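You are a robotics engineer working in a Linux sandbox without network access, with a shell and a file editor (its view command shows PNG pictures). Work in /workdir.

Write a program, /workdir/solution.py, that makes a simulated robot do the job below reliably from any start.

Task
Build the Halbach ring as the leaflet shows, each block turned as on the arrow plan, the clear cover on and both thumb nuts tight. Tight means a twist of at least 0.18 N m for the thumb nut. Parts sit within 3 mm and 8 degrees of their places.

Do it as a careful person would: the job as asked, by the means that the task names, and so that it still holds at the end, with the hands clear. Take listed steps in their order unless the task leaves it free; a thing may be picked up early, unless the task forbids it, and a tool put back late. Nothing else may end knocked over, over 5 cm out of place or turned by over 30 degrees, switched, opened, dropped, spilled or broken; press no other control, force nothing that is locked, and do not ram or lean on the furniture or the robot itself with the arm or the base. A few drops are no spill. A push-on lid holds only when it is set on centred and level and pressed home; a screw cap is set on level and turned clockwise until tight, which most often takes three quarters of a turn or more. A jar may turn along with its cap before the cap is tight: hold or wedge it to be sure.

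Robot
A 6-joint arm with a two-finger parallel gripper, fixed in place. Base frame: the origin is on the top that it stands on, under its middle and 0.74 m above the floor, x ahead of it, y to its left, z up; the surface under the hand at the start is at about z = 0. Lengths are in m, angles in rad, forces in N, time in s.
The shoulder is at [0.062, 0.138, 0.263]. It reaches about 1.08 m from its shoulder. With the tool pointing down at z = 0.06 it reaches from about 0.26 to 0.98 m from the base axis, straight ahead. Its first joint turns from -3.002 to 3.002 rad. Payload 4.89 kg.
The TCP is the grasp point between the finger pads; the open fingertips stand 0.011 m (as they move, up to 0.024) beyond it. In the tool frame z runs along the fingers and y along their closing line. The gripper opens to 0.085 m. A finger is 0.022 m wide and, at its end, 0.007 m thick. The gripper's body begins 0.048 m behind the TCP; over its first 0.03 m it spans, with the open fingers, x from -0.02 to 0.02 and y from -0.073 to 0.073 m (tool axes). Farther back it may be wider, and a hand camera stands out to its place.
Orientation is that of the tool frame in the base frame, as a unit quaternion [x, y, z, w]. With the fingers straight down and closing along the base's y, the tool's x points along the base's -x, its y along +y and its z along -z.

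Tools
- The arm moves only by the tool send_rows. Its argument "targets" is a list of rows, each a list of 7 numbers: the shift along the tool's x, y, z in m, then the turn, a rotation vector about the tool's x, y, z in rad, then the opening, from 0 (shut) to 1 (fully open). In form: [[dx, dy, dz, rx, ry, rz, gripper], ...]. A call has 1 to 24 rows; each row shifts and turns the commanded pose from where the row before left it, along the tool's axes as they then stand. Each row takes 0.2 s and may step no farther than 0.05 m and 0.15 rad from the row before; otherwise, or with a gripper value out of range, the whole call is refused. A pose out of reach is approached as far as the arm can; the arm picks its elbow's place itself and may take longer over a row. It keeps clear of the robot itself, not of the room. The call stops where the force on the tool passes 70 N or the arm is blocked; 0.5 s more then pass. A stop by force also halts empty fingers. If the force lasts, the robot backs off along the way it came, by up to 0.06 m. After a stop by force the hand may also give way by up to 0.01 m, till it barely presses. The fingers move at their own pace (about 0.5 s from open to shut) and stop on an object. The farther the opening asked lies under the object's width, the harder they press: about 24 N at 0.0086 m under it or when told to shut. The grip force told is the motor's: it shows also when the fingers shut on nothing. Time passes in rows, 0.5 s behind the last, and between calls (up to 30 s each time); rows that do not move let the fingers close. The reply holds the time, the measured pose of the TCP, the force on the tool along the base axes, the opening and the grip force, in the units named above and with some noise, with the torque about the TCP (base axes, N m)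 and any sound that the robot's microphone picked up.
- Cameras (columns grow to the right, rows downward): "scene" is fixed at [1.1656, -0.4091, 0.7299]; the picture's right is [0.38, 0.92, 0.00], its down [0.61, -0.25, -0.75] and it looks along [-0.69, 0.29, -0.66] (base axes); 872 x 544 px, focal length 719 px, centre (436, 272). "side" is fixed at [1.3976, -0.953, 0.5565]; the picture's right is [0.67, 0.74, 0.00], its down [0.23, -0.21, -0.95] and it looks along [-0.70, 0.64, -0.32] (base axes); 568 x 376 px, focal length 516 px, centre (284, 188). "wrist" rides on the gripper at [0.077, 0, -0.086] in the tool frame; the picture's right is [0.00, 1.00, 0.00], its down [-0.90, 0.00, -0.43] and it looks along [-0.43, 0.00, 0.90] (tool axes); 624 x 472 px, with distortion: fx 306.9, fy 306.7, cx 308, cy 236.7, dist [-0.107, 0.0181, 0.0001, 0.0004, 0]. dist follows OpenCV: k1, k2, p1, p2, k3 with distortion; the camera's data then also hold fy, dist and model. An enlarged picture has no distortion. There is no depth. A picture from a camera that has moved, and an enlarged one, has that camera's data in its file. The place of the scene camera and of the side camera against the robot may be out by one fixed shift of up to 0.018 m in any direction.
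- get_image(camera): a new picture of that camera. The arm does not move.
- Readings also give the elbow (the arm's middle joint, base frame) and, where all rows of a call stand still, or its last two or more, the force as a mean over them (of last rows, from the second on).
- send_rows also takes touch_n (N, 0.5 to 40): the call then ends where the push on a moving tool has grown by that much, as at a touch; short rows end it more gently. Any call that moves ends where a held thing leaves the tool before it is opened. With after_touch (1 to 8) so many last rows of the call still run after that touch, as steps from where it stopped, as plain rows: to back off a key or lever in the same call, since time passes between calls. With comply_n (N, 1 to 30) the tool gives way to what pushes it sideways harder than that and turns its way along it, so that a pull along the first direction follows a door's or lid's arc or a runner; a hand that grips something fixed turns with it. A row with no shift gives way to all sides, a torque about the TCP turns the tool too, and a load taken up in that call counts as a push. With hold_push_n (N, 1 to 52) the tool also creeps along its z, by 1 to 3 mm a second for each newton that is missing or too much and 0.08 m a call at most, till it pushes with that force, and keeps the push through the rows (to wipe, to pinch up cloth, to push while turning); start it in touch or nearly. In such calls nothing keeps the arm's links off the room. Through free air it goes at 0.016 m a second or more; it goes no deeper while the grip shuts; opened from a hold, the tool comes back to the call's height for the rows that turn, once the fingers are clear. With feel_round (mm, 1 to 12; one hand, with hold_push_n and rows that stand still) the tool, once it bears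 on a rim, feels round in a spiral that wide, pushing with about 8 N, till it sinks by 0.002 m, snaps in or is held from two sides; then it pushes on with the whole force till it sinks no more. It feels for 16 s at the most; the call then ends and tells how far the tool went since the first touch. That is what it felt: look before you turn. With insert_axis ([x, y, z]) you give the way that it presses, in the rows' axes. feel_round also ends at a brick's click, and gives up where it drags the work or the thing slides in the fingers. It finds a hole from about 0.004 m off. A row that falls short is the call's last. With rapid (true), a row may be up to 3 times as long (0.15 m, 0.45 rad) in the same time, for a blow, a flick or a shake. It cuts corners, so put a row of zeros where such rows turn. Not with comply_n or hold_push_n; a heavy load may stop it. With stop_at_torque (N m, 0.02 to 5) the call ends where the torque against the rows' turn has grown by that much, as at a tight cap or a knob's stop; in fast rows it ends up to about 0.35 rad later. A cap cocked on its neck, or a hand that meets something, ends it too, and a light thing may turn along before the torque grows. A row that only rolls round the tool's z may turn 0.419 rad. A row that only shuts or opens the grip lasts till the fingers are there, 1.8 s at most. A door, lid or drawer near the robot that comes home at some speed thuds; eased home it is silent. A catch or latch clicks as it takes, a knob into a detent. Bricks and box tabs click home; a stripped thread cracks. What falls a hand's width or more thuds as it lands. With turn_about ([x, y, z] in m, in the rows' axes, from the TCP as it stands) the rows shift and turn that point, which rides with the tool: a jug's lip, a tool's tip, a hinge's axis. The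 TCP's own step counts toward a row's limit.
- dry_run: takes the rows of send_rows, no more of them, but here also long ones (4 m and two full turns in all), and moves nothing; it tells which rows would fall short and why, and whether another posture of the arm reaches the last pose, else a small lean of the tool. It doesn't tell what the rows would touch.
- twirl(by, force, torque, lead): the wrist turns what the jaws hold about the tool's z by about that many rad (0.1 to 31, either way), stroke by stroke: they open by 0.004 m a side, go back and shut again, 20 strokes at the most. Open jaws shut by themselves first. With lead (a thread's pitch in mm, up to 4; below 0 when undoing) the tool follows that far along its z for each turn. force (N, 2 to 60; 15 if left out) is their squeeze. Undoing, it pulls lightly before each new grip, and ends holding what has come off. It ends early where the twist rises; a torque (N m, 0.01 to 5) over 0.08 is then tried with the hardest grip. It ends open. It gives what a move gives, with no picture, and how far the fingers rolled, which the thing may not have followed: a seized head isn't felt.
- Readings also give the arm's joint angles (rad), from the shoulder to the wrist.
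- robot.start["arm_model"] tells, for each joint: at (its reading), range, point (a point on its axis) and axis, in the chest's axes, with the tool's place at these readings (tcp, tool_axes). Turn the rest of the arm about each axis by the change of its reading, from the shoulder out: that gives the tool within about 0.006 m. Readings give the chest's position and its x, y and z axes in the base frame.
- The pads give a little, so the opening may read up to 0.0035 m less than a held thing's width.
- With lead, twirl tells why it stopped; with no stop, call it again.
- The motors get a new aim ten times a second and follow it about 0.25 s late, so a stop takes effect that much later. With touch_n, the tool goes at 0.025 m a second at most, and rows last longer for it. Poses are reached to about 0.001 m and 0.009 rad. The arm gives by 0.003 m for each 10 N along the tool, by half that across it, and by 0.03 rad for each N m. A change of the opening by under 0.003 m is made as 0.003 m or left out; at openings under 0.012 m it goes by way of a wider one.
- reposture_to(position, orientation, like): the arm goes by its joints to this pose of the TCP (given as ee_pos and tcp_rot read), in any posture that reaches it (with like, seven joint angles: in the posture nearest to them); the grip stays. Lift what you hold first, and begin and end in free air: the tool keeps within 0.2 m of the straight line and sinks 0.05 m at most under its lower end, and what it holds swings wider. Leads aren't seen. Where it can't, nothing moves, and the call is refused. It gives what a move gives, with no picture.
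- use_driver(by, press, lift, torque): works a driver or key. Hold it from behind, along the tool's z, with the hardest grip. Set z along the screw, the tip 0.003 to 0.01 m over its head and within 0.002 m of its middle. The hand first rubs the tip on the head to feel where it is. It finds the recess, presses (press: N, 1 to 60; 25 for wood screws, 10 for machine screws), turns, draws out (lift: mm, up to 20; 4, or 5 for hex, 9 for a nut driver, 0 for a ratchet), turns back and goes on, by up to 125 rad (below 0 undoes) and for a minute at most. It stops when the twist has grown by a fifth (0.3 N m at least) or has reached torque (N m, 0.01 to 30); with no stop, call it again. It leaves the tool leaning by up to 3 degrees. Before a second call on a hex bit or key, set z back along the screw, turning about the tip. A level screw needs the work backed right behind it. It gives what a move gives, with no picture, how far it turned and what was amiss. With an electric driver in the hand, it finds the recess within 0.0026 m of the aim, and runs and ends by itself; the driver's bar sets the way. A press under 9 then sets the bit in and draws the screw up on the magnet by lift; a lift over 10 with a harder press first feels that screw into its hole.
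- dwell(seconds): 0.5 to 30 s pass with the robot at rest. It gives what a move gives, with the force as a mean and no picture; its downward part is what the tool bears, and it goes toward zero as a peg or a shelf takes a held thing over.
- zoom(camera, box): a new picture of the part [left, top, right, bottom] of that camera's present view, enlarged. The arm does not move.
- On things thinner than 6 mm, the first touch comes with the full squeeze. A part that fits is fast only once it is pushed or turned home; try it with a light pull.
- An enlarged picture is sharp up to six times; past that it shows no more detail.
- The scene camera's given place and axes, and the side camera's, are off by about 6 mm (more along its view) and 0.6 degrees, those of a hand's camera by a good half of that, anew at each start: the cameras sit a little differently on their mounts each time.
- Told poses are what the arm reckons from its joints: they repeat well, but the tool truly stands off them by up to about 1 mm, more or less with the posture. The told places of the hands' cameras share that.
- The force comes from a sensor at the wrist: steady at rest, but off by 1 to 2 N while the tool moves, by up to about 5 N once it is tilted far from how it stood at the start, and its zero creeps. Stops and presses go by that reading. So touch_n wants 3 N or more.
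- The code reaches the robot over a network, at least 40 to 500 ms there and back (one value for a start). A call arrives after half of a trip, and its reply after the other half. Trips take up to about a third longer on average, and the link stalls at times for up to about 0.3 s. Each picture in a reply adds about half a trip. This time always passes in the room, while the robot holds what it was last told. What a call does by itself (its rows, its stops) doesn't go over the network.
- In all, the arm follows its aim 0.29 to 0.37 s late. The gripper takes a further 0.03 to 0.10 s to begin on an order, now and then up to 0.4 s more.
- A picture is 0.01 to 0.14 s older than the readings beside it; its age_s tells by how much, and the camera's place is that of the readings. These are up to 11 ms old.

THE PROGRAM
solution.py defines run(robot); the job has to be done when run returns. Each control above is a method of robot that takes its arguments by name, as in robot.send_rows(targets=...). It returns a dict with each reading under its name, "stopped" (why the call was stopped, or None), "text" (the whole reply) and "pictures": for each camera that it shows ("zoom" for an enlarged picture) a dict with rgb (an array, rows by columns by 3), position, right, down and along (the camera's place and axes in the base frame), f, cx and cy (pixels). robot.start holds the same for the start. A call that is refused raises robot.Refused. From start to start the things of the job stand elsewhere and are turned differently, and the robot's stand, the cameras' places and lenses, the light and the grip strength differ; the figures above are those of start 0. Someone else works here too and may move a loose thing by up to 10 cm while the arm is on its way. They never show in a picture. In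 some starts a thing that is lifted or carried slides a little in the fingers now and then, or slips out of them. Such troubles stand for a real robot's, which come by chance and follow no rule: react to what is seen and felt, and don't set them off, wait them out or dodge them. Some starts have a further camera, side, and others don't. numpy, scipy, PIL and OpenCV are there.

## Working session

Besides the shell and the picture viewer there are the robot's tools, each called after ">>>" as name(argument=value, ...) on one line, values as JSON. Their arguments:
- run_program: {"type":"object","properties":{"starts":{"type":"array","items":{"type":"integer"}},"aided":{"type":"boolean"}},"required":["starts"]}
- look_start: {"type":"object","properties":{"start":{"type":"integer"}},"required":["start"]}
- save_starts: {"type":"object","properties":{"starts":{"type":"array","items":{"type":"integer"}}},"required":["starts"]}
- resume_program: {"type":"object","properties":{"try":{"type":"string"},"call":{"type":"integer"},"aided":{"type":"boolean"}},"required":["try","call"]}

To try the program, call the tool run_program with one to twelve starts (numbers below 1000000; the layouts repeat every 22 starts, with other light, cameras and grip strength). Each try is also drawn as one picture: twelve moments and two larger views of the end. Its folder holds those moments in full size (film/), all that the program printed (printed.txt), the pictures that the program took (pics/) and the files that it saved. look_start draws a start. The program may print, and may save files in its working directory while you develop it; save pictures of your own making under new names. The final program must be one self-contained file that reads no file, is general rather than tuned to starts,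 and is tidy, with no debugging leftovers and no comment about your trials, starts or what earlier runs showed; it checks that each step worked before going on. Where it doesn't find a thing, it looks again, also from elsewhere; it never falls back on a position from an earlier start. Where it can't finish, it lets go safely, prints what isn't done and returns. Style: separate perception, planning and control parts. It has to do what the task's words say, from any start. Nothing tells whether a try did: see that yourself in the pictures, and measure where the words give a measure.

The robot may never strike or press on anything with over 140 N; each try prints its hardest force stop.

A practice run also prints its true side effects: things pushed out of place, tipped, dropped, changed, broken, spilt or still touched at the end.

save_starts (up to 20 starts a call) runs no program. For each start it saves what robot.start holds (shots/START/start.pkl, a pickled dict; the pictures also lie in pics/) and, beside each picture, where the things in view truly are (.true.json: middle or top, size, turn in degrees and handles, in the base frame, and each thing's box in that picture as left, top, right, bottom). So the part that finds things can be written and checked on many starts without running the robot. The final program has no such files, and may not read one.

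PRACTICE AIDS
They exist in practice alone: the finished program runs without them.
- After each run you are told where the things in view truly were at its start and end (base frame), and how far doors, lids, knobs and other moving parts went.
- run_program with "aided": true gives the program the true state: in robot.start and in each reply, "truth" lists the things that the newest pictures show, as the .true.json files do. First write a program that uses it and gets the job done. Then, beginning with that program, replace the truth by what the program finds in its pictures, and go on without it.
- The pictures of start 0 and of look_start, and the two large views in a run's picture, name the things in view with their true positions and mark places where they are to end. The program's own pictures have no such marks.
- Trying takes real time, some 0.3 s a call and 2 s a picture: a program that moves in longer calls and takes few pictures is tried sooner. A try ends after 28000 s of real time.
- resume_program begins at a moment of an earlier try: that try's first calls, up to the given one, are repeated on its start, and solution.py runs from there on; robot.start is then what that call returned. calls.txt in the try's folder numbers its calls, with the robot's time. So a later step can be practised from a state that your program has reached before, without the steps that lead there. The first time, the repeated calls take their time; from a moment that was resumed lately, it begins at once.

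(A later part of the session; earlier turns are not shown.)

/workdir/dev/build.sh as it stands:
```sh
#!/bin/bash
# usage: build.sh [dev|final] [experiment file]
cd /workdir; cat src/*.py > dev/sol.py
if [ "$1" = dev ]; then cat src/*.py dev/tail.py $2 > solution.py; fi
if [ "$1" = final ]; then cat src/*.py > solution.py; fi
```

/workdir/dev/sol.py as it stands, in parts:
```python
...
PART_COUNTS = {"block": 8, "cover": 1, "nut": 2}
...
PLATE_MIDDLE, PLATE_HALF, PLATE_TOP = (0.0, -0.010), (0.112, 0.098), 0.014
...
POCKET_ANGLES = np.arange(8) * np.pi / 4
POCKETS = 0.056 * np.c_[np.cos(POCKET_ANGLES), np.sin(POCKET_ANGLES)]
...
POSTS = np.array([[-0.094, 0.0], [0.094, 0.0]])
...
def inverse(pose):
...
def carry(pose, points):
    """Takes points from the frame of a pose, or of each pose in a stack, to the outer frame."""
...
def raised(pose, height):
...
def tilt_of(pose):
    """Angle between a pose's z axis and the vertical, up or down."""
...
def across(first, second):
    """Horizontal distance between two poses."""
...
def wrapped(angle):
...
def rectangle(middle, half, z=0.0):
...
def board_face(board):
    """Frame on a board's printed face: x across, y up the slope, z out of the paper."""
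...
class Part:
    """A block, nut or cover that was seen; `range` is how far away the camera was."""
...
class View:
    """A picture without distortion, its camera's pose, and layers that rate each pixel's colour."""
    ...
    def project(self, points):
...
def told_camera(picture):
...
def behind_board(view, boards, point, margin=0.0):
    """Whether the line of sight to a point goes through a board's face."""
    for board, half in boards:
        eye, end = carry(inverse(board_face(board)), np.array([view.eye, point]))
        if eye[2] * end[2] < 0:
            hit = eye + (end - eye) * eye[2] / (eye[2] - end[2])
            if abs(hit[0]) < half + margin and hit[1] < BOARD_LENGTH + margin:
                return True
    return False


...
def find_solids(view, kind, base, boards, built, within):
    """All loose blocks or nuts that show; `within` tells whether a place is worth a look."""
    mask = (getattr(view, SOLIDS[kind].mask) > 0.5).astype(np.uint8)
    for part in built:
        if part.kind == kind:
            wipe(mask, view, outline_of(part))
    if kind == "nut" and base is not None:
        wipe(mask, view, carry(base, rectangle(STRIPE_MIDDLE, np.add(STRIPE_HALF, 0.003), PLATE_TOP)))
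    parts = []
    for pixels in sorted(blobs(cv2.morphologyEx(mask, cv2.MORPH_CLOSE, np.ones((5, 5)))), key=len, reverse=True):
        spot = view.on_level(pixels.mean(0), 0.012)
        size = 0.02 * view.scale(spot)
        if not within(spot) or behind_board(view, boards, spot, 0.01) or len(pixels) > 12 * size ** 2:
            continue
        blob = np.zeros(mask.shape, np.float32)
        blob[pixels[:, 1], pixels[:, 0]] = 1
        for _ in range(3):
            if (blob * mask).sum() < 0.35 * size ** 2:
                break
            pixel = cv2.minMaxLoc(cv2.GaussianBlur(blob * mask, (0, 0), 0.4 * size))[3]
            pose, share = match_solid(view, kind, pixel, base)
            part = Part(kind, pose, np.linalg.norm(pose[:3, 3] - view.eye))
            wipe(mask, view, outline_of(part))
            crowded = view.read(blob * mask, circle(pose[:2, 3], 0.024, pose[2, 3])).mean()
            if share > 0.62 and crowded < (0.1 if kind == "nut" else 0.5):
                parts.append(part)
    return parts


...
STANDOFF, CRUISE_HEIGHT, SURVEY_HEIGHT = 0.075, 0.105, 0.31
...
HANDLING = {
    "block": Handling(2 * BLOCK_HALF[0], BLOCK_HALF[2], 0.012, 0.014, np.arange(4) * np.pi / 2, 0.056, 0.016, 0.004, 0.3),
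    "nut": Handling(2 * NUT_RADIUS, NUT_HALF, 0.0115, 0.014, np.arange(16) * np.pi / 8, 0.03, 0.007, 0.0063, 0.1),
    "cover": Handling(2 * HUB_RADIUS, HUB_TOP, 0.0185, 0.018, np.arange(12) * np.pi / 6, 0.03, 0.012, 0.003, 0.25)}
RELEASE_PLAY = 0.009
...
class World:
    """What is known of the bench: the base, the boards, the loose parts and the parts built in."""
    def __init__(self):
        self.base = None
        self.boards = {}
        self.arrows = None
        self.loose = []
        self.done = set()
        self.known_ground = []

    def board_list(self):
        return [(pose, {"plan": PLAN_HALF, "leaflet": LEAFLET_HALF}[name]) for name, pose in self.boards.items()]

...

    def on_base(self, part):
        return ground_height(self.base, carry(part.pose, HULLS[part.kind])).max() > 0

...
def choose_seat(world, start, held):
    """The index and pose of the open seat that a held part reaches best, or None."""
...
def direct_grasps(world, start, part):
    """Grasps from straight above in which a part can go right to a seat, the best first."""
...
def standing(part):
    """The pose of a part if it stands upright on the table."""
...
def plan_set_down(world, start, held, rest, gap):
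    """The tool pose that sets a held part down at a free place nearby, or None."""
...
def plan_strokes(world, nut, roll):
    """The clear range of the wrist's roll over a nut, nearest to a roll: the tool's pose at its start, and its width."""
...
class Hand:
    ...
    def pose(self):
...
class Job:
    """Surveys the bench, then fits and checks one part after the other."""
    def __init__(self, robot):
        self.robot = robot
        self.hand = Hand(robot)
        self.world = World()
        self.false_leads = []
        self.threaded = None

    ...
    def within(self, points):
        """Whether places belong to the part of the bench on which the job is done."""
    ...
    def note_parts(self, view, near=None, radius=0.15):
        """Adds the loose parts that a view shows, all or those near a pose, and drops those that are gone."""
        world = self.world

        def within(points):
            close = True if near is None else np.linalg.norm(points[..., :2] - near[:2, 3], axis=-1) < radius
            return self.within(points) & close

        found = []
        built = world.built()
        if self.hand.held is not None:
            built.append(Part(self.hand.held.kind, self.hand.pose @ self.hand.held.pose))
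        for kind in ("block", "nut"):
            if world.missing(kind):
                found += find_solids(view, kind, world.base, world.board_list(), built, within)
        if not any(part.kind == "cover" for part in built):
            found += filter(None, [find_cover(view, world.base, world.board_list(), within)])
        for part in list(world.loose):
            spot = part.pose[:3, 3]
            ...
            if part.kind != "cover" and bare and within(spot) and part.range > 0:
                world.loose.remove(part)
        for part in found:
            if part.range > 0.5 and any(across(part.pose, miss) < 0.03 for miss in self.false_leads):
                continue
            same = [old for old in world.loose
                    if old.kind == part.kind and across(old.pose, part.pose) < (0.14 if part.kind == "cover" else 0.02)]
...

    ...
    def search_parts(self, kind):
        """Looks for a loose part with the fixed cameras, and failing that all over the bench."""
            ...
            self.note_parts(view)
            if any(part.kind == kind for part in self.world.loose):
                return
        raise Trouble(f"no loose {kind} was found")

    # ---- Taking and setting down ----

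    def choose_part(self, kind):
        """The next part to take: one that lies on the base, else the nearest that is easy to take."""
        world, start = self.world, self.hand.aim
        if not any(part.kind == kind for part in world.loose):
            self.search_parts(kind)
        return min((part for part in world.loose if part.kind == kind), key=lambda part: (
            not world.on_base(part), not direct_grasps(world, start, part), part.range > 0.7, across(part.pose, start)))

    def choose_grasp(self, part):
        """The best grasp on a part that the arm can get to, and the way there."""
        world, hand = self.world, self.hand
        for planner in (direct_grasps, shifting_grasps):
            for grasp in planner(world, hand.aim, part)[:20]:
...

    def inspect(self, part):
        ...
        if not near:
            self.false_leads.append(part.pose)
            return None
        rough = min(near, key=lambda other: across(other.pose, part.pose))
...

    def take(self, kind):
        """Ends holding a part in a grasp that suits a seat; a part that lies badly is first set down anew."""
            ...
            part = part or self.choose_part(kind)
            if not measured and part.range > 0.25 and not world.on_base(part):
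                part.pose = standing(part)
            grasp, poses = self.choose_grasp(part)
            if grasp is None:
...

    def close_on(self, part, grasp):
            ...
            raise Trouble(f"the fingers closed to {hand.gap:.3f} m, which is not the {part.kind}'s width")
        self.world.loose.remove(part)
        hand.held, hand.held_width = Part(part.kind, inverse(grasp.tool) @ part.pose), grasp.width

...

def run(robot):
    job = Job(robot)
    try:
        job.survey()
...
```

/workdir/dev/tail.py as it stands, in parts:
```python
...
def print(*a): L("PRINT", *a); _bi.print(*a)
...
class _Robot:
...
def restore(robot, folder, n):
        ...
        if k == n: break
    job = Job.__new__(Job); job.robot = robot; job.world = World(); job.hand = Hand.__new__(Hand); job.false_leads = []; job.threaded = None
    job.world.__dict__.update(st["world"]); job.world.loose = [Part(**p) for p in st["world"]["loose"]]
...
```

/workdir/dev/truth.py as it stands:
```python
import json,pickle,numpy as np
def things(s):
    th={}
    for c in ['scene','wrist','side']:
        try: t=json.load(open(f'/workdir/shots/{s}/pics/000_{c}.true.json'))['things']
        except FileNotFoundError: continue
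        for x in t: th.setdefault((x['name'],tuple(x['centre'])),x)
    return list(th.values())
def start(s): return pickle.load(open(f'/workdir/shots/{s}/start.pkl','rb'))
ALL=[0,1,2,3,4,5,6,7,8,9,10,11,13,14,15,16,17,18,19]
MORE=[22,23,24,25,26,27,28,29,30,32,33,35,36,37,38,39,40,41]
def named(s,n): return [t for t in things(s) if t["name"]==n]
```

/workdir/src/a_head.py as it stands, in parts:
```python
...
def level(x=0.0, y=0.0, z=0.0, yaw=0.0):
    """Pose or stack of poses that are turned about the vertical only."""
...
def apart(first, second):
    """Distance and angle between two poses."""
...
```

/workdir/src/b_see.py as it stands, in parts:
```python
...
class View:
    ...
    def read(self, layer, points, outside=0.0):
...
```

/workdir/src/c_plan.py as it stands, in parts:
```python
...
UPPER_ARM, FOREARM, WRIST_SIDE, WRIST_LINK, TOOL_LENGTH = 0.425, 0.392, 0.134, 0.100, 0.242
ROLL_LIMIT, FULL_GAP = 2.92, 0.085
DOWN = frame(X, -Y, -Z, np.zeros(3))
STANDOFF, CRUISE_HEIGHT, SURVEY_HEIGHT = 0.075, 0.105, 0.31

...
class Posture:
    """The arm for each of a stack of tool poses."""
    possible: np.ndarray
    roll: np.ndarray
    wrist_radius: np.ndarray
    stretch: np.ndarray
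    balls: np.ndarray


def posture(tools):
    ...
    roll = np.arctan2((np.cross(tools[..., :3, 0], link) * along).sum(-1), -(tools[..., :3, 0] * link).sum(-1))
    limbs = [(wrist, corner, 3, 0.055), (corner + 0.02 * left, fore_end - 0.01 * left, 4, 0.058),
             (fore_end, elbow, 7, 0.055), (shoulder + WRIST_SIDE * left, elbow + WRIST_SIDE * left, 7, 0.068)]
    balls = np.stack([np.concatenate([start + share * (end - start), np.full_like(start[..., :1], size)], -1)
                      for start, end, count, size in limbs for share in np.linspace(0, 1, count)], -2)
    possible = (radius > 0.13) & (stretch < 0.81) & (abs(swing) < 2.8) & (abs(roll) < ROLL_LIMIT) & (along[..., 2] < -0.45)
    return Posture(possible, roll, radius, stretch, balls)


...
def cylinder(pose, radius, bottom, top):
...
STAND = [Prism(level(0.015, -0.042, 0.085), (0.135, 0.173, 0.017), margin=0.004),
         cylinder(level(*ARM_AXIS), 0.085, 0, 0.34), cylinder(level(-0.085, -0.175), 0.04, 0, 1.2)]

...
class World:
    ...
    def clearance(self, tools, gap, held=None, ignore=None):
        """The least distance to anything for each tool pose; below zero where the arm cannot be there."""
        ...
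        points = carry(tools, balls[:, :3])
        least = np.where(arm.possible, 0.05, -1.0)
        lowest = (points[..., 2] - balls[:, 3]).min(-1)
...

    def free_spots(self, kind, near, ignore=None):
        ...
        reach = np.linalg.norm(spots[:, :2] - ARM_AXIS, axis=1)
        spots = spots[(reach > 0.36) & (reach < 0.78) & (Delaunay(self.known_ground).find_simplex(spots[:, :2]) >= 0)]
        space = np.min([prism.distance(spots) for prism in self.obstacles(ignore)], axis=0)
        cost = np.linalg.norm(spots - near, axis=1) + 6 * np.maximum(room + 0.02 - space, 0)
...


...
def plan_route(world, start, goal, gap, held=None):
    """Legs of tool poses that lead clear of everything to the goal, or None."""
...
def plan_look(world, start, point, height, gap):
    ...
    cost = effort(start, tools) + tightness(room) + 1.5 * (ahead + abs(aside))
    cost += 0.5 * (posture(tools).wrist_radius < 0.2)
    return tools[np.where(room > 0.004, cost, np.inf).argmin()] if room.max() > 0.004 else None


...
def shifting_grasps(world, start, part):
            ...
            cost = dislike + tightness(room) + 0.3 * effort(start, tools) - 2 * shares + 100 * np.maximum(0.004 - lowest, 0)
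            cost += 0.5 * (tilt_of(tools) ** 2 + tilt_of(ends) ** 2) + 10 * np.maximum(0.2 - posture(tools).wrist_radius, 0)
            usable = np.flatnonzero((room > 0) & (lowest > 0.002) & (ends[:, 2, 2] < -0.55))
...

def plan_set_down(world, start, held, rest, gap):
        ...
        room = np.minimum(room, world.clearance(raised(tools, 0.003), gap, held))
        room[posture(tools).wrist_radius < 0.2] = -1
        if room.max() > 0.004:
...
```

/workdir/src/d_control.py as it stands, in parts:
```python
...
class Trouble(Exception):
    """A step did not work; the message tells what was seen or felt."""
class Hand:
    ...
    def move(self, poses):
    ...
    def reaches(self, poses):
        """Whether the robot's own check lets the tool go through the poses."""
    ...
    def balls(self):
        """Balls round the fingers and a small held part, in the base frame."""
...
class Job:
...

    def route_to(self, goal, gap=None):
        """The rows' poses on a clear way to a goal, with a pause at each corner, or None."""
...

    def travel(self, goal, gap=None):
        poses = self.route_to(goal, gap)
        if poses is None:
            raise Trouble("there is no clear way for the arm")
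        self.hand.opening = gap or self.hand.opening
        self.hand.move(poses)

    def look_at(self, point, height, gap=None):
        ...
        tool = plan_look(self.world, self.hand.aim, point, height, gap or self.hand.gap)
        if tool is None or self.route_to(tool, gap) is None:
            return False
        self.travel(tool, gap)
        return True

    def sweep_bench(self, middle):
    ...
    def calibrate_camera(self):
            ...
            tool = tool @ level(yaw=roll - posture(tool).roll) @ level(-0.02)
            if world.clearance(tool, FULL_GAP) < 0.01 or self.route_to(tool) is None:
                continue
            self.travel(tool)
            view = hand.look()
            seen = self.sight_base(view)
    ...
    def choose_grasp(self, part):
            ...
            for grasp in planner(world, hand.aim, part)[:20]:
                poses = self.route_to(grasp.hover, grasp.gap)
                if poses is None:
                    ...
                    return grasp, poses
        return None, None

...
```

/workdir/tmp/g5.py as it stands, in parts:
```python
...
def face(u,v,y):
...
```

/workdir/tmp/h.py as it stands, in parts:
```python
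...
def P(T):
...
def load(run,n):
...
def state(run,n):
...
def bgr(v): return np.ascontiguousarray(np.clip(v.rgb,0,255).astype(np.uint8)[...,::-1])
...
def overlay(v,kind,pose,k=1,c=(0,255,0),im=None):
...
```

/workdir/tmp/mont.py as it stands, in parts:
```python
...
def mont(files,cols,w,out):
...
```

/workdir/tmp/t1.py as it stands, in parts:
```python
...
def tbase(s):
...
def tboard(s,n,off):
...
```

```bash
cd /workdir; cat > tmp/ed.py <<'EOF'
A='/workdir/src/a_head.py'; B='/workdir/src/b_see.py'; C='/workdir/src/c_plan.py'; D='/workdir/src/d_control.py'; T='/workdir/dev/tail.py'
def sub(path, old, new, count=1):
    s=open(path).read(); assert old in s, (path, old); open(path,'w').write(s.replace(old,new,count))
def between(path, a, b, new):
    s=open(path).read(); i=s.index(a); j=s.index(b,i+1) if b else len(s); open(path,'w').write(s[:i]+new+s[j:])
EOF
cd tmp; python - <<'EOF'
from ed import *
sub(C,'''ROLL_LIMIT, FULL_GAP = 2.92, 0.085
''','''ROLL_LIMIT, FULL_GAP = 2.92, 0.085
POLE, POLE_RADIUS = np.array([-0.085, -0.175]), 0.03
''')
sub(C,'''    """The arm for each of a stack of tool poses."""
    possible: np.ndarray
    roll: np.ndarray
    wrist_radius: np.ndarray
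    stretch: np.ndarray
    balls: np.ndarray
''','''    """The arm for each of a stack of tool poses; `ease` is how far it keeps from its own body and its limits."""
    ease: np.ndarray
    roll: np.ndarray
    balls: np.ndarray
''')
sub(C,'''    limbs = [(wrist, corner, 3, 0.055), (corner + 0.02 * left, fore_end - 0.01 * left, 4, 0.058),
             (fore_end, elbow, 7, 0.055), (shoulder + WRIST_SIDE * left, elbow + WRIST_SIDE * left, 7, 0.068)]
''','''    limbs = [(wrist, corner, 3, 0.055), (corner + 0.02 * left, fore_end - 0.01 * left, 4, 0.055),
             (fore_end, elbow, 9, 0.052), (elbow, elbow + WRIST_SIDE * left, 3, 0.066),
             (shoulder + WRIST_SIDE * left, elbow + WRIST_SIDE * left, 7, 0.06)]
''')
sub(C,'''    possible = (radius > 0.13) & (stretch < 0.81) & (abs(swing) < 2.8) & (abs(roll) < ROLL_LIMIT) & (along[..., 2] < -0.45)
    return Posture(possible, roll, radius, stretch, balls)
''','''    from_pole = (np.linalg.norm(balls[..., :2] - POLE, axis=-1) - balls[..., 3]).min(-1) - POLE_RADIUS
    ease = np.min([from_pole, radius - 0.07, stretch - 0.153, 0.81 - stretch], axis=0)
    possible = (abs(swing) < 2.8) & (abs(roll) < ROLL_LIMIT) & (along[..., 2] < -0.45)
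    return Posture(np.where(possible, ease, -1.0), roll, balls)
''')
sub(C,'cylinder(level(-0.085, -0.175), 0.04, 0, 1.2)]','cylinder(level(*POLE), POLE_RADIUS + 0.01, 0, 1.2)]')
sub(C,'least = np.where(arm.possible, 0.05, -1.0)','least = np.minimum(arm.ease, 0.05)')
sub(C,'''    cost += 0.5 * (posture(tools).wrist_radius < 0.2)
''','''    cost += 0.5 * (posture(tools).ease < 0.04)
''')
sub(C,'10 * np.maximum(0.2 - posture(tools).wrist_radius, 0)','10 * np.maximum(0.04 - posture(tools).ease, 0)')
sub(C,'room[posture(tools).wrist_radius < 0.2] = -1','room[posture(tools).ease < 0.04] = -1')
sub(C,'''        spots = spots[(reach > 0.36) & (reach < 0.78) & (Delaunay(self.known_ground).find_simplex(spots[:, :2]) >= 0)]
''','''        spots = spots[(reach > 0.34) & (Delaunay(self.known_ground).find_simplex(spots[:, :2]) >= 0)]
        tools = level(*spots.T) @ DOWN
        spots = spots[posture(tools @ level(yaw=-posture(tools).roll)).ease > 0.04]
''')
between(D,'    def route_to','    def travel','''    def route_to(self, goal, gap=None, beyond=()):
        """The rows' poses on a clear way to a goal, with a pause at each corner, or None."""
        hand = self.hand
        legs = plan_route(self.world, hand.aim, goal, max(gap or 0, hand.gap), hand.held)
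        if legs is None:
            return None
        poses, last = [], hand.aim
        for leg in legs:
            if max(apart(last, leg[-1])) > 0.001:
                poses += [*leg[(len(leg) + 1) % 2::2], leg[-1]]
                last = leg[-1]
        poses = poses[:-1] or [goal]
        checked = [*poses[::-(len(poses) // 20 + 1)][::-1], *beyond]
        return poses if posture(np.array(checked)).ease.min() > 0.03 or hand.reaches(checked) else None

''')
between(D,'                poses = self.route_to(grasp.hover, grasp.gap)','        return None, None','''                poses = self.route_to(grasp.hover, grasp.gap, [grasp.tool])
                if poses is not None:
                    return grasp, poses
''')
sub(D,'''        if tool is None or self.route_to(tool, gap) is None:
            return False
        self.travel(tool, gap)
        return True
''','''        return tool is not None and self.try_travel(tool, gap)
''')
sub(D,'''    def travel(self, goal, gap=None):
        poses = self.route_to(goal, gap)
        if poses is None:
            raise Trouble("there is no clear way for the arm")
        self.hand.opening = gap or self.hand.opening
        self.hand.move(poses)
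''','''    def try_travel(self, goal, gap=None):
        """Goes to a pose; returns whether there was a clear way."""
        poses = self.route_to(goal, gap)
        if poses is not None:
            self.hand.opening = gap or self.hand.opening
            self.hand.move(poses)
        return poses is not None

    def travel(self, goal, gap=None):
        if not self.try_travel(goal, gap):
            raise Trouble("there is no clear way for the arm")
''')
sub(D,'''            if world.clearance(tool, FULL_GAP) < 0.01 or self.route_to(tool) is None:
                continue
            self.travel(tool)
''','''            if world.clearance(tool, FULL_GAP) < 0.01 or not self.try_travel(tool):
                continue
''')
EOF
cd ..; grep -n "wrist_radius\|\.stretch\|\.possible" src/*.py; dev/build.sh dev; sed -n 1,25p tmp/t1.py | cut -c1-220; ls tmp/g*.py; cat tmp/g6.py | head -30 | cut -c1-200
```

```text
import sys,time; sys.path[:0]=['dev','tmp']
from sol import *; from truth import *
np.set_printoptions(suppress=True,precision=1,linewidth=170)
def tbase(s):
    b=named(s,'ring base')[0]; return level(*b['centre'][:2],0,np.radians(b['yaw']))@level(0,.01)
def tboard(s,n,off):
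    for k in (s%22,s%22+22):
        try: b=named(k,n)
        except Exception: continue
        if b: return level(*b[0]['centre'][:2],0,np.radians(b[0]['yaw']))@level(0,-off)
def err(a,b):
    if a is None or b is None: return '   -   '
    return '%3.0fmm %2.0fd'%(across(a,b)*1000,np.degrees(wrapped(yaw_of(a)-yaw_of(b))))
within=lambda p:(np.linalg.norm(p[...,:2]-(.06,0),axis=-1)<1.0)
if __name__=='__main__':
  for s in ALL+MORE:
    st=start(s); line=str(s).rjust(2)
    for c in ('scene','side'):
        if c not in st['pictures']: continue
        t0=time.time(); v=View(st['pictures'][c],told_camera(st['pictures'][c]))
        rp,plan=find_plan(v); boards=[]; rl=0; leaf=None
        if rp>.5:
            rl,leaf=find_leaflet(v); boards=[(plan,.15),(leaf,.21)]
        rb,base=find_base(v,boards); dirs,pl=read_plan(v,plan) if rp>.5 else (0,0)
        line+=' | P %.2f %s L %.2f %s B %.2f %s rd %.1f%s'%(rp,err(plan,tboard(s,'arrow plan',.091)),rl,err(leaf,tboard(s,'leaflet',.096)),rb,err(base,tbase(s)),pl,'' if np.allclose(wrapped(dirs-2*POCKET_ANGLES+np.pi/2+1
tmp/g1.py
tmp/g2.py
tmp/g3.py
tmp/g4.py
tmp/g5.py
tmp/g6.py
import sys,json; sys.path+=['/workdir/dev','/workdir/tmp']
from geo0 import *; from mont import mont; from truth import *
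ims=[]
def box(x0,x1,y0,y1,z0,z1): return np.vstack([poly([[x0,y0],[x1,y0],[x1,y1],[x0,y1]],z,14)[0] for z in (z0,z1)])
for s,c in ((0,'scene'),(0,'side'),(16,'scene'),(9,'scene'),(2,'side'),(13,'scene')):
    v=dict(pic=start(s)['pictures'][c],R=np.eye(3))
    im=draw(v,np.vstack([box(-.16,.14,-.13,.13,.07,.10),circ(.075,.10,(.06,0))[0],circ(.1,0,(0,0))[0]]))
    u=proj(v,np.array([[0,0,.12]]))[0]; h=int(v['pic']['f']*.3/np.linalg.norm(v['pic']['position']))
    im=cv2.getRectSubPix(im,(int(2.2*h),int(1.7*h)),(float(u[0]),float(u[1]))); ims.append(cv2.convertScaleAbs(im,None,1.5))
mont(ims,3,600,'tmp/m1.png')
```

```bash
cd /workdir/tmp; cat > sim.py <<'EOF'
from h import *
from truth import *
from t1 import tbase,tboard
import sol
NAMES={'block':'arrow block','nut':'thumb nut','cover':'clear cover'}
def world_of(s):
    w=World(); w.base=tbase(s); w.arrows=2*POCKET_ANGLES-np.pi/2
    st=start(s); v=View(st['pictures']['scene'],told_camera(st['pictures']['scene']))
    for n,nm,off,f in(('plan','arrow plan',.091,find_plan),('leaflet','leaflet',.096,find_leaflet)):
        b=tboard(s,nm,off); w.boards[n]=b if b is not None else f(v)[1]
    for k,nm in NAMES.items():
        for t in named(s,nm): w.loose.append(Part(k,level(*t['centre'][:2],0 if k=='cover' else t['centre'][2],np.radians(t['yaw']+(90 if k=='block' else 0))),.2))
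    w.known_ground=list(carry(w.base,rectangle(PLATE_MIDDLE,PLATE_HALF))[:,:2])+[p.pose[:2,3] for p in w.loose]
    return w
class FakeHand:
    def __init__(s): s.aim=level(.45,0,.3)@DOWN; s.aim=s.aim@level(yaw=-posture(s.aim).roll); s.gap=s.opening=.085; s.held=None; s.checks=0
    def reaches(s,p): s.checks+=1; return True
    def move(s,p): s.aim=p[-1]; s.gap=s.opening
def fake(w):
    j=Job.__new__(Job); j.world=w; j.hand=FakeHand(); j.false_leads=[]; return j
def fetch(j,part,notes):
    w,h=j.world,j.hand; kind=part.kind
    for _ in range(4):
        t0=time.time(); g,poses=j.choose_grasp(part)
        if g is None: notes.append('NOGRASP %s %s'%(kind,P(part.pose))); w.loose.remove(part); return False
        if g.rest is not None: notes.append('%s(%.0f,%.0f) lean%.0f e%.0f %.1fs'%(kind[0],*part.pose[:2,3]*1000,np.degrees(tilt_of(g.tool)),posture(g.tool).ease*1000,time.time()-t0))
        h.aim=g.tool; h.gap=h.opening=g.width; w.loose.remove(part); h.held=Part(kind,inverse(g.tool)@part.pose)
        if g.rest is None: return True
        goal=plan_set_down(w,h.aim,h.held,g.rest,g.width+RELEASE_PLAY)
        if goal is None: notes.append('NOSPOT'); h.held=None; return False
        if j.route_to(raised(goal,.06)) is None: notes.append('NOROUTE-down')
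        part=Part(kind,goal@h.held.pose,.2); w.loose.append(part); h.held=None; h.aim=goal@level(z=-STANDOFF)
    notes.append('LOOP'); return False
def simulate(s,w=None):
    w=w or world_of(s); j=fake(w); h=j.hand; notes=[]
    for kind in PART_COUNTS:
        while any(p.kind==kind for p in w.loose):
            if not fetch(j,j.choose_part(kind),notes): h.aim=FakeHand().aim; continue
            c=choose_seat(w,h.aim,h.held)
            if c is None: notes.append('NOSEAT '+kind); h.held=None; h.aim=FakeHand().aim; continue
            goal=c[1]@inverse(h.held.pose)
            if j.route_to(raised(goal,HANDLING[kind].hover)) is None: notes.append('NOROUTE '+kind+P(h.aim))
            if kind=='nut':
                sp=plan_strokes(w,c[1],posture(goal).roll)[1]
                if sp<5.5 or posture(goal).roll>0: notes.append('span %.1f roll %.1f'%(sp,posture(goal).roll))
            w.done.add((kind,c[0])); h.held=None; h.aim=goal@level(z=-STANDOFF)
    print(s,len(w.done),'dry',h.checks,'; '.join(notes),flush=True)
if __name__=='__main__':
    for s in map(int,sys.argv[1:]) if sys.argv[1:] else ALL: simulate(s)
EOF
python sim.py
```

```text
0 11 dry 6 b(334,22) lean10 e38 0.5s; b(268,-42) lean21 e19 0.5s; b(208,-176) lean31 e90 0.4s
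1 11 dry 2 n(223,131) lean31 e46 1.6s; n(209,-109) lean31 e38 0.8s
2 11 dry 6 b(81,-290) lean21 e34 0.5s; b(233,-191) lean21 e55 0.5s; b(-1,-368) lean31 e20 0.4s; b(180,-126) lean41 e85 0.4s
3 11 dry 4 n(237,86) lean31 e50 1.6s
4 11 dry 2 n(211,-135) lean31 e51 1.2s
5 11 dry 0 n(264,-115) lean21 e42 1.5s
6 11 dry 2 n(80,-398) lean21 e37 1.3s
7 11 dry 0 n(134,-231) lean31 e36 1.4s; n(103,-302) lean21 e43 1.1s
8 11 dry 0 c(288,-152) lean21 e61 1.9s; n(145,-230) lean31 e51 1.5s; n(78,-283) lean31 e46 0.8s
9 11 dry 3 n(253,-163) lean21 e48 1.3s; n(174,-139) lean31 e20 1.1s
10 11 dry 3 c(242,-212) lean21 e47 1.7s; n(110,-332) lean10 e27 1.8s
11 11 dry 0 c(331,-33) lean21 e78 1.7s; n(210,-148) lean31 e48 0.9s
13 11 dry 1 b(248,-107) lean31 e40 0.6s; b(241,-44) lean31 e44 0.5s; b(335,35) lean10 e37 0.4s
14 11 dry 0 c(224,-228) lean21 e77 1.7s; n(65,-299) lean31 e50 0.9s
15 11 dry 2 n(165,-244) lean21 e56 1.4s
16 11 dry 2 c(335,-54) lean21 e73 1.7s
17 11 dry 2 n(17,-325) lean31 e20 0.8s
18 11 dry 3 n(82,-250) lean31 e30 1.2s
19 11 dry 4 n(251,85) lean31 e57 1.6s
```

```bash
cd /workdir/tmp; cat > a.py <<'EOF'
from h import *
from t1 import tboard
ims=[]
for n in (177,239):
    v=load('016_start3',n); w,h=state('016_start3',n); im=bgr(v)
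    for b,half in w.board_list(): cv2.polylines(im,[v.project(carry(board_face(b),rectangle((0,.03),(half,.03)))).astype(np.int32)],True,(0,0,255))
    for p in w.loose: overlay(v,p.kind,p.pose,im=im)
    ims.append(im)
print(P(w.boards['plan']),P(tboard(3,'arrow plan',.091)),P(w.boards['leaflet']),P(tboard(3,'leaflet',.096)))
mont(ims,2,624,'/workdir/tmp/m1.png')
EOF
python a.py; grep "find_plan\|find_leaf" ../runs/016_start3/log.txt
```

```text
[773.9 132.5 0.0 y-138.8 t0.0] [771.3 136.7 0.0 y-139.0 t0.0] [480.7 -176.8 0.0 y-133.3 t0.0] [479.8 -178.5 0.0 y-133.0 t0.0]
  3     1    1   find_plan -> (0.9919 [780.7 108.0 0.0 y-138.7 t0.0])
  3     1    1   find_plan -> (0.9895 [771.2 118.5 0.0 y-139.9 t0.0])
  3     1    1   find_leaflet -> (0.8448 [488.2 -214.0 0.0 y-132.6 t0.0])
  3     1    1   find_leaflet -> (0.5841 [797.3 172.4 0.0 y-126.4 t0.0])
 11    16    2   find_plan -> (0.2049 [523.4 228.3 0.0 y-63.9 t0.0])
 11    16    3   find_plan -> (0.4733 [792.1 102.8 0.0 y41.0 t0.0])
 11    16    3   find_plan -> (0.8245 [780.3 131.1 0.0 y-139.0 t0.0])
 11    16    3   find_plan -> (0.2795 [423.6 -274.3 0.0 y46.1 t0.0])
 11    16    3   find_leaflet -> (0.5302 [471.4 372.2 0.0 y119.3 t0.0])
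 11    16    3   find_leaflet -> (0.5156 [467.4 392.4 0.0 y114.1 t0.0])
 11    16    3   find_leaflet -> (0.5634 [480.2 -193.4 0.0 y-133.3 t0.0])
 11    16    3   find_leaflet -> (0.5882 [479.9 -190.8 0.0 y-133.9 t0.0])
 17    27    4   find_plan -> (0.2407 [540.4 234.7 0.0 y116.6 t0.0])
 17    27    4   find_plan -> (0.4727 [786.1 104.5 0.0 y40.9 t0.0])
 17    27    4   find_plan -> (0.8193 [773.9 132.5 0.0 y-138.8 t0.0])
 17    27    4   find_plan -> (0.2853 [428.4 -266.5 0.0 y46.5 t0.0])
 17    27    4   find_leaflet -> (0.5429 [472.9 365.7 0.0 y119.3 t0.0])
 17    27    4   find_leaflet -> (0.5236 [471.7 377.4 0.0 y114.0 t0.0])
 17    27    4   find_leaflet -> (0.5739 [480.8 -187.1 0.0 y-133.0 t0.0])
 17    27    4   find_leaflet -> (0.6004 [479.1 -185.3 0.0 y-133.3 t0.0])
 17    27    4   find_plan -> (0.2407 [540.4 234.7 0.0 y116.6 t0.0])
 17    27    4   find_plan -> (0.4727 [786.1 104.5 0.0 y40.9 t0.0])
 17    27    4   find_plan -> (0.8193 [773.9 132.5 0.0 y-138.8 t0.0])
 17    27    5   find_plan -> (0.2853 [428.4 -266.5 0.0 y46.5 t0.0])
 19    31    5   find_plan -> (0 [616.9 -91.1 0.0 y-136.4 t0.0])
 19    31    5   find_leaflet -> (0.3437 [720.4 100.0 0.0 y-139.6 t0.0])
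 19    31    5   find_plan -> (0 [616.9 -91.1 0.0 y-136.4 t0.0])
 21    34    5   find_plan -> (0.2595 [757.6 -36.6 0.0 y41.5 t0.0])
 21    34    5   find_leaflet -> (0.7722 [480.7 -176.8 0.0 y-133.3 t0.0])
 21    34    5   find_plan -> (0.2595 [757.6 -36.6 0.0 y41.5 t0.0])
 22    34    5   find_plan -> (0.9909 [780.8 109.3 0.0 y-138.7 t0.0])
```

View /workdir/tmp/m1.png

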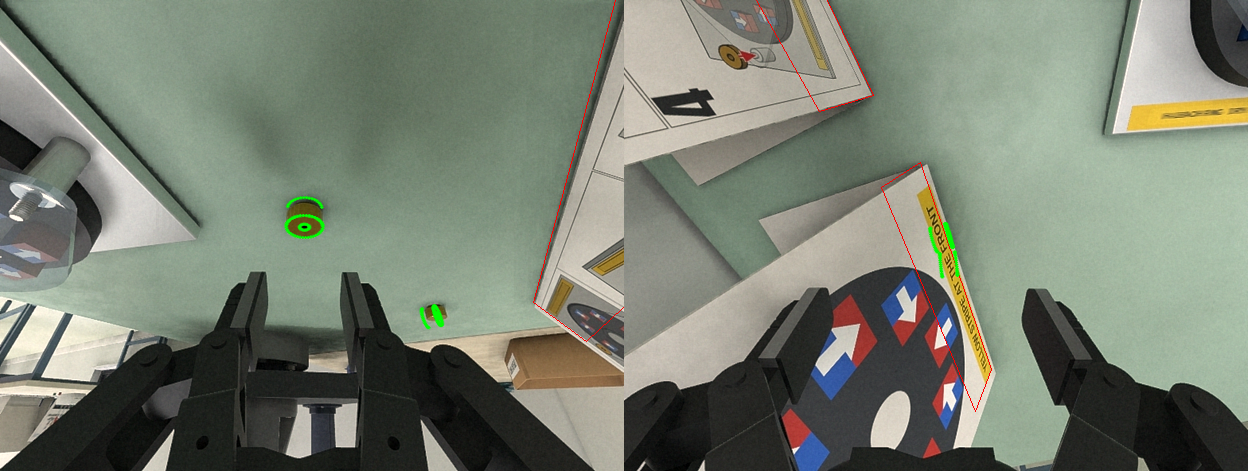

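```bash
cd /workdir/tmp; python - <<'EOF'
from ed import *
sub(B,'''    """Whether the line of sight to a point goes through a board's face."""
    for board, half in boards:
        eye, end = carry(inverse(board_face(board)), np.array([view.eye, point]))
        if eye[2] * end[2] < 0:
''','''    """Whether a point lies on a board's face, or the line of sight to it goes through one."""
    for board, half in boards:
        eye, end = carry(inverse(board_face(board)), np.array([view.eye, point]))
        if abs(end[2]) < margin and abs(end[0]) < half + margin:
            return True
        if eye[2] * end[2] < 0:
''')
sub(B,'''        if not within(spot) or behind_board(view, boards, spot, 0.01) or len(pixels) > 12 * size ** 2:
            continue
''','''        too_big = len(pixels) > 12 * size ** 2 or kind == "nut" and np.linalg.norm(np.ptp(pixels, axis=0)) > 5 * size
        if too_big or not within(spot) or behind_board(view, boards, spot, 0.01):
            continue
''')
sub(D,'''            if part.range > 0.5 and any(across(part.pose, miss) < 0.03 for miss in self.false_leads):
                continue
''','''            if part.range > 0.33 and not world.on_base(part):
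                part.pose = standing(part)
''')
sub(D,'''            if not measured and part.range > 0.25 and not world.on_base(part):
                part.pose = standing(part)
''','')
sub(D,'''            if any(part.kind == kind for part in self.world.loose):
                return
        raise Trouble(f"no loose {kind} was found")
''','''            if self.world.has_lead(kind):
                return
''')
between(D,'    def choose_part','    def choose_grasp','''    def choose_part(self, kind):
        """The next part to take: one that lies on the base, else the nearest that is easy to take."""
        world, start = self.world, self.hand.aim
        if not world.has_lead(kind):
            self.search_parts(kind)
        parts = [part for part in world.loose if part.kind == kind]
        if not parts:
            raise Trouble(f"no loose {kind} was found")
        return min(parts, key=lambda part: (world.doubt(part) // 2, not world.on_base(part), part.range > 0.7,
                                            not direct_grasps(world, start, part), across(part.pose, start)))

''')
sub(D,'''            self.false_leads.append(part.pose)
            return None''','''            world.failures += [part.pose] * 2
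            return None''')
sub(D,'''                    world.loose.remove(part)
                    self.false_leads.append(part.pose)
''','''                    world.failures += [part.pose] * 2
''')
sub(D,'''        hand = self.hand
        hand.move([grasp.hover, grasp.tool @ level(z=-0.028)])
''','''        hand = self.hand
        self.world.failures.append(part.pose)
        hand.move([grasp.hover, grasp.tool @ level(z=-0.028)])
''')
sub(D,'''        self.world.loose.remove(part)
        hand.held, hand.held_width''','''        self.world.failures.pop()
        self.world.loose.remove(part)
        hand.held, hand.held_width''')
sub(D,'''        self.false_leads = []
''','')
sub(C,'''        self.known_ground = []

''','''        self.known_ground = []
        self.failures = []

''')
sub(C,'''    def on_base(self''','''    def doubt(self, part):
        """How often taking a part has failed at the place where this one was seen."""
        return sum(across(part.pose, pose) < 0.03 for pose in self.failures)

    def has_lead(self, kind):
        return any(part.kind == kind and self.doubt(part) < 2 for part in self.loose)

    def on_base(self''')
sub(T,'''def run(robot):
    try: (globals().get("experiment") or _run)(_Robot(robot))
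''','''def _judge(robot):
    th = {}
    for c in robot.start["pictures"]:
        t = robot.get_image(camera=c).get("truth")
        if t is None: return
        for x in (t["things"] if isinstance(t, dict) else t): th[x["name"], tuple(x["centre"])] = x
    by = lambda n: [x for x in th.values() if x["name"] == n]
    if not by("ring base"): return _bi.print("JUDGE no base")
    b = by("ring base")[0]; base = level(*b["centre"][:2], 0, np.radians(b["yaw"])) @ level(0, .01)
    def off(x, p): return np.linalg.norm(carry(base, np.array([p]))[0] - x["centre"])
    e = []
    for x in by("arrow block"):
        k = np.argmin([off(x, (*p, .03)) for p in POCKETS])
        e.append((off(x, (*POCKETS[k], .03)) * 1000, abs(np.degrees(wrapped(np.radians(x["yaw"] + 90 - b["yaw"]) - 2 * POCKET_ANGLES[k] + np.pi / 2)))))
    e = np.array(e).reshape(-1, 2)
    _bi.print("JUDGE blocks ok %d/%d worst %s cover %s nuts %s" % (((e[:, 0] < 3) & (e[:, 1] < 8)).sum(), len(e), e.max(0, initial=0).round(1), [round(off(x, (0, 0, .06)) * 1000, 1) for x in by("clear cover")],
              [(round(min(off(x, (*p, .059)) for p in POSTS) * 1000, 1), x["centre"][2]) for x in by("thumb nut")]).replace("np.float64", "") if 0 else
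              ("JUDGE blocks ok %d/%d worst %s cover %s nuts %s" % (((e[:, 0] < 3) & (e[:, 1] < 8)).sum(), len(e), e.max(0, initial=0).round(1), [float(round(off(x, (0, 0, .06)) * 1000, 1)) for x in by("clear cover")],
              [(float(round(min(off(x, (*p, .059)) for p in POSTS) * 1000, 1)), x["centre"][2]) for x in by("thumb nut")])))
def run(robot):
    try: (globals().get("experiment") or _run)(_Robot(robot)); _judge(robot)
''')
between(T,'''    _bi.print("JUDGE blocks''','def run(robot)','''    _bi.print("JUDGE blocks ok %d/%d worst %s cover %s nuts %s" % (((e[:, 0] < 3) & (e[:, 1] < 8)).sum(), len(e), e.max(0, initial=0).round(1), [float(round(off(x, (0, 0, .06)) * 1000, 1)) for x in by("clear cover")],
              [(float(round(min(off(x, (*p, .059)) for p in POSTS) * 1000, 1)), x["centre"][2]) for x in by("thumb nut")]))
''')
sub(T,'job.false_leads = []; ','')
EOF
cd ..; dev/build.sh dev; python tmp/sim.py 2 7; for s in 0 1 3; do grep -A400 "> tighten" runs/016_start$s/log.txt | grep "torque\|measure_seated\|is_seated" | grep -v "q7 2.7[0-9] .*[0-9]  *$" | sed 's/; the comm.*//; s/  */ /g; s/stopped in row/STOP/; s/: the torque grew.*//' | cut -c1-200; done
```

```text
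2 11 dry 6 b(81,-290) lean21 e34 0.7s; b(233,-191) lean21 e55 0.5s; b(-1,-368) lean31 e20 0.4s; b(180,-126) lean41 e85 0.4s
7 11 dry 0 n(134,-231) lean31 e36 1.3s; n(103,-302) lean21 e43 1.3s
250 368 23 send_rows 14 {'stop_at_torque': 0.12} [414.4 -53.4 78.6] q7 1.52 F [-0.6, 0.5, 1.5] Tz -0.14 gap 0.0255 24.0 STOP 13
255 376 23 send_rows 24 {'stop_at_torque': 0.195} [414.4 -54.1 78.1] q7 -2.71 F [0.2, -0.1, 0.3] Tz -0.15 gap 0.0255 23.9 STOP 3
261 384 23 measure_seated nut [414.1 -54.1 59.0 y-2.1 t0.0] [508.0 -57.6 0.0 y-2.1 t0.0] -> ([413.6 -53.7 59.4 y-2.1 t2.3] True)
261 384 23 is_seated nut 0 -> True
273 405 24 send_rows 24 {'hold_push_n': 4, 'stop_at_torque': 0.12} [602.6 -61.5 82.7] q7 2.23 F [-3.0, -0.5, 1.5] Tz 0.02 gap 0.0255 23.0 
274 406 24 send_rows 4 {'hold_push_n': 4, 'stop_at_torque': 0.12} [602.6 -61.9 82.6] q7 2.80 F [-3.5, 0.8, 4.3] Tz 0.03 gap 0.0255 23.3 
310 484 24 send_rows 14 {'stop_at_torque': 0.12} [601.6 -61.4 78.5] q7 -2.14 F [-0.1, -0.4, 1.0] Tz -0.01 gap 0.0255 24.1 STOP 4
315 490 24 send_rows 24 {'stop_at_torque': 0.195} [601.6 -61.5 78.4] q7 -2.54 F [-0.2, -0.1, 0.4] Tz -0.06 gap 0.0255 23.1 STOP 7
321 498 24 measure_seated nut [601.2 -61.9 59.0 y-2.3 t0.0] [507.3 -58.1 0.0 y-2.3 t0.0] -> ([600.7 -61.7 60.1 y-2.3 t0.2] True)
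321 498 24 is_seated nut 1 -> True
233 376 22 send_rows 14 {'stop_at_torque': 0.12} [171.2 313.3 78.5] q7 1.76 F [0.7, 0.0, 0.6] Tz -0.24 gap 0.0256 27.0 STOP 13
238 383 22 send_rows 24 {'stop_at_torque': 0.195} [171.1 313.1 78.4] q7 -2.80 F [0.6, -0.1, 0.1] Tz -0.1 gap 0.026 26.4 STOP 2
244 391 22 measure_seated nut [171.8 313.4 59.0 y77.3 t0.0] [192.5 405.1 0.0 y77.3 t0.0] -> ([171.5 313.4 59.2 y77.3 t1.0] True)
244 391 22 is_seated nut 0 -> True
271 434 25 send_rows 24 {'hold_push_n': 4, 'stop_at_torque': 0.12} [213.3 496.5 83.7] q7 2.22 F [1.3, -0.9, 3.8] Tz 0.01 gap 0.0256 26.5 
308 509 25 send_rows 14 {'stop_at_torque': 0.12} [213. 496.3 78.9] q7 -2.23 F [-1.8, -0.6, 0.9] Tz -0.05 gap 0.026 25.9 STOP 4
313 517 25 send_rows 24 {'stop_at_torque': 0.195} [213.3 496.3 78.8] q7 -2.06 F [0.4, -0.3, 0.2] Tz -0.08 gap 0.0256 27.5 STOP 14
319 524 26 measure_seated nut [213.2 496.4 59.0 y77.2 t0.0] [192.4 404.8 0.0 y77.2 t0.0] -> ([213.0 496.6 59.3 y77.2 t0.8] True)
319 524 26 is_seated nut 1 -> True
222 353 19 send_rows 14 {'stop_at_torque': 0.12} [384.2 308.3 78.8] q7 2.34 F [0.6, 0.8, 0.2] Tz -0.18 gap 0.0255 40.2 STOP 14
227 361 19 send_rows 24 {'stop_at_torque': 0.195} [384.8 308.2 78.3] q7 -2.66 F [-0.2, -1.4, 0.6] Tz -0.2 gap 0.0255 40.2 STOP 4
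233 369 19 measure_seated nut [385.1 308.1 59.0 y116.7 t0.0] [427.4 224.2 0.0 y116.7 t0.0] -> ([384.7 308.3 58.9 y116.7 t0.4] True)
233 369 19 is_seated nut 1 -> True
```

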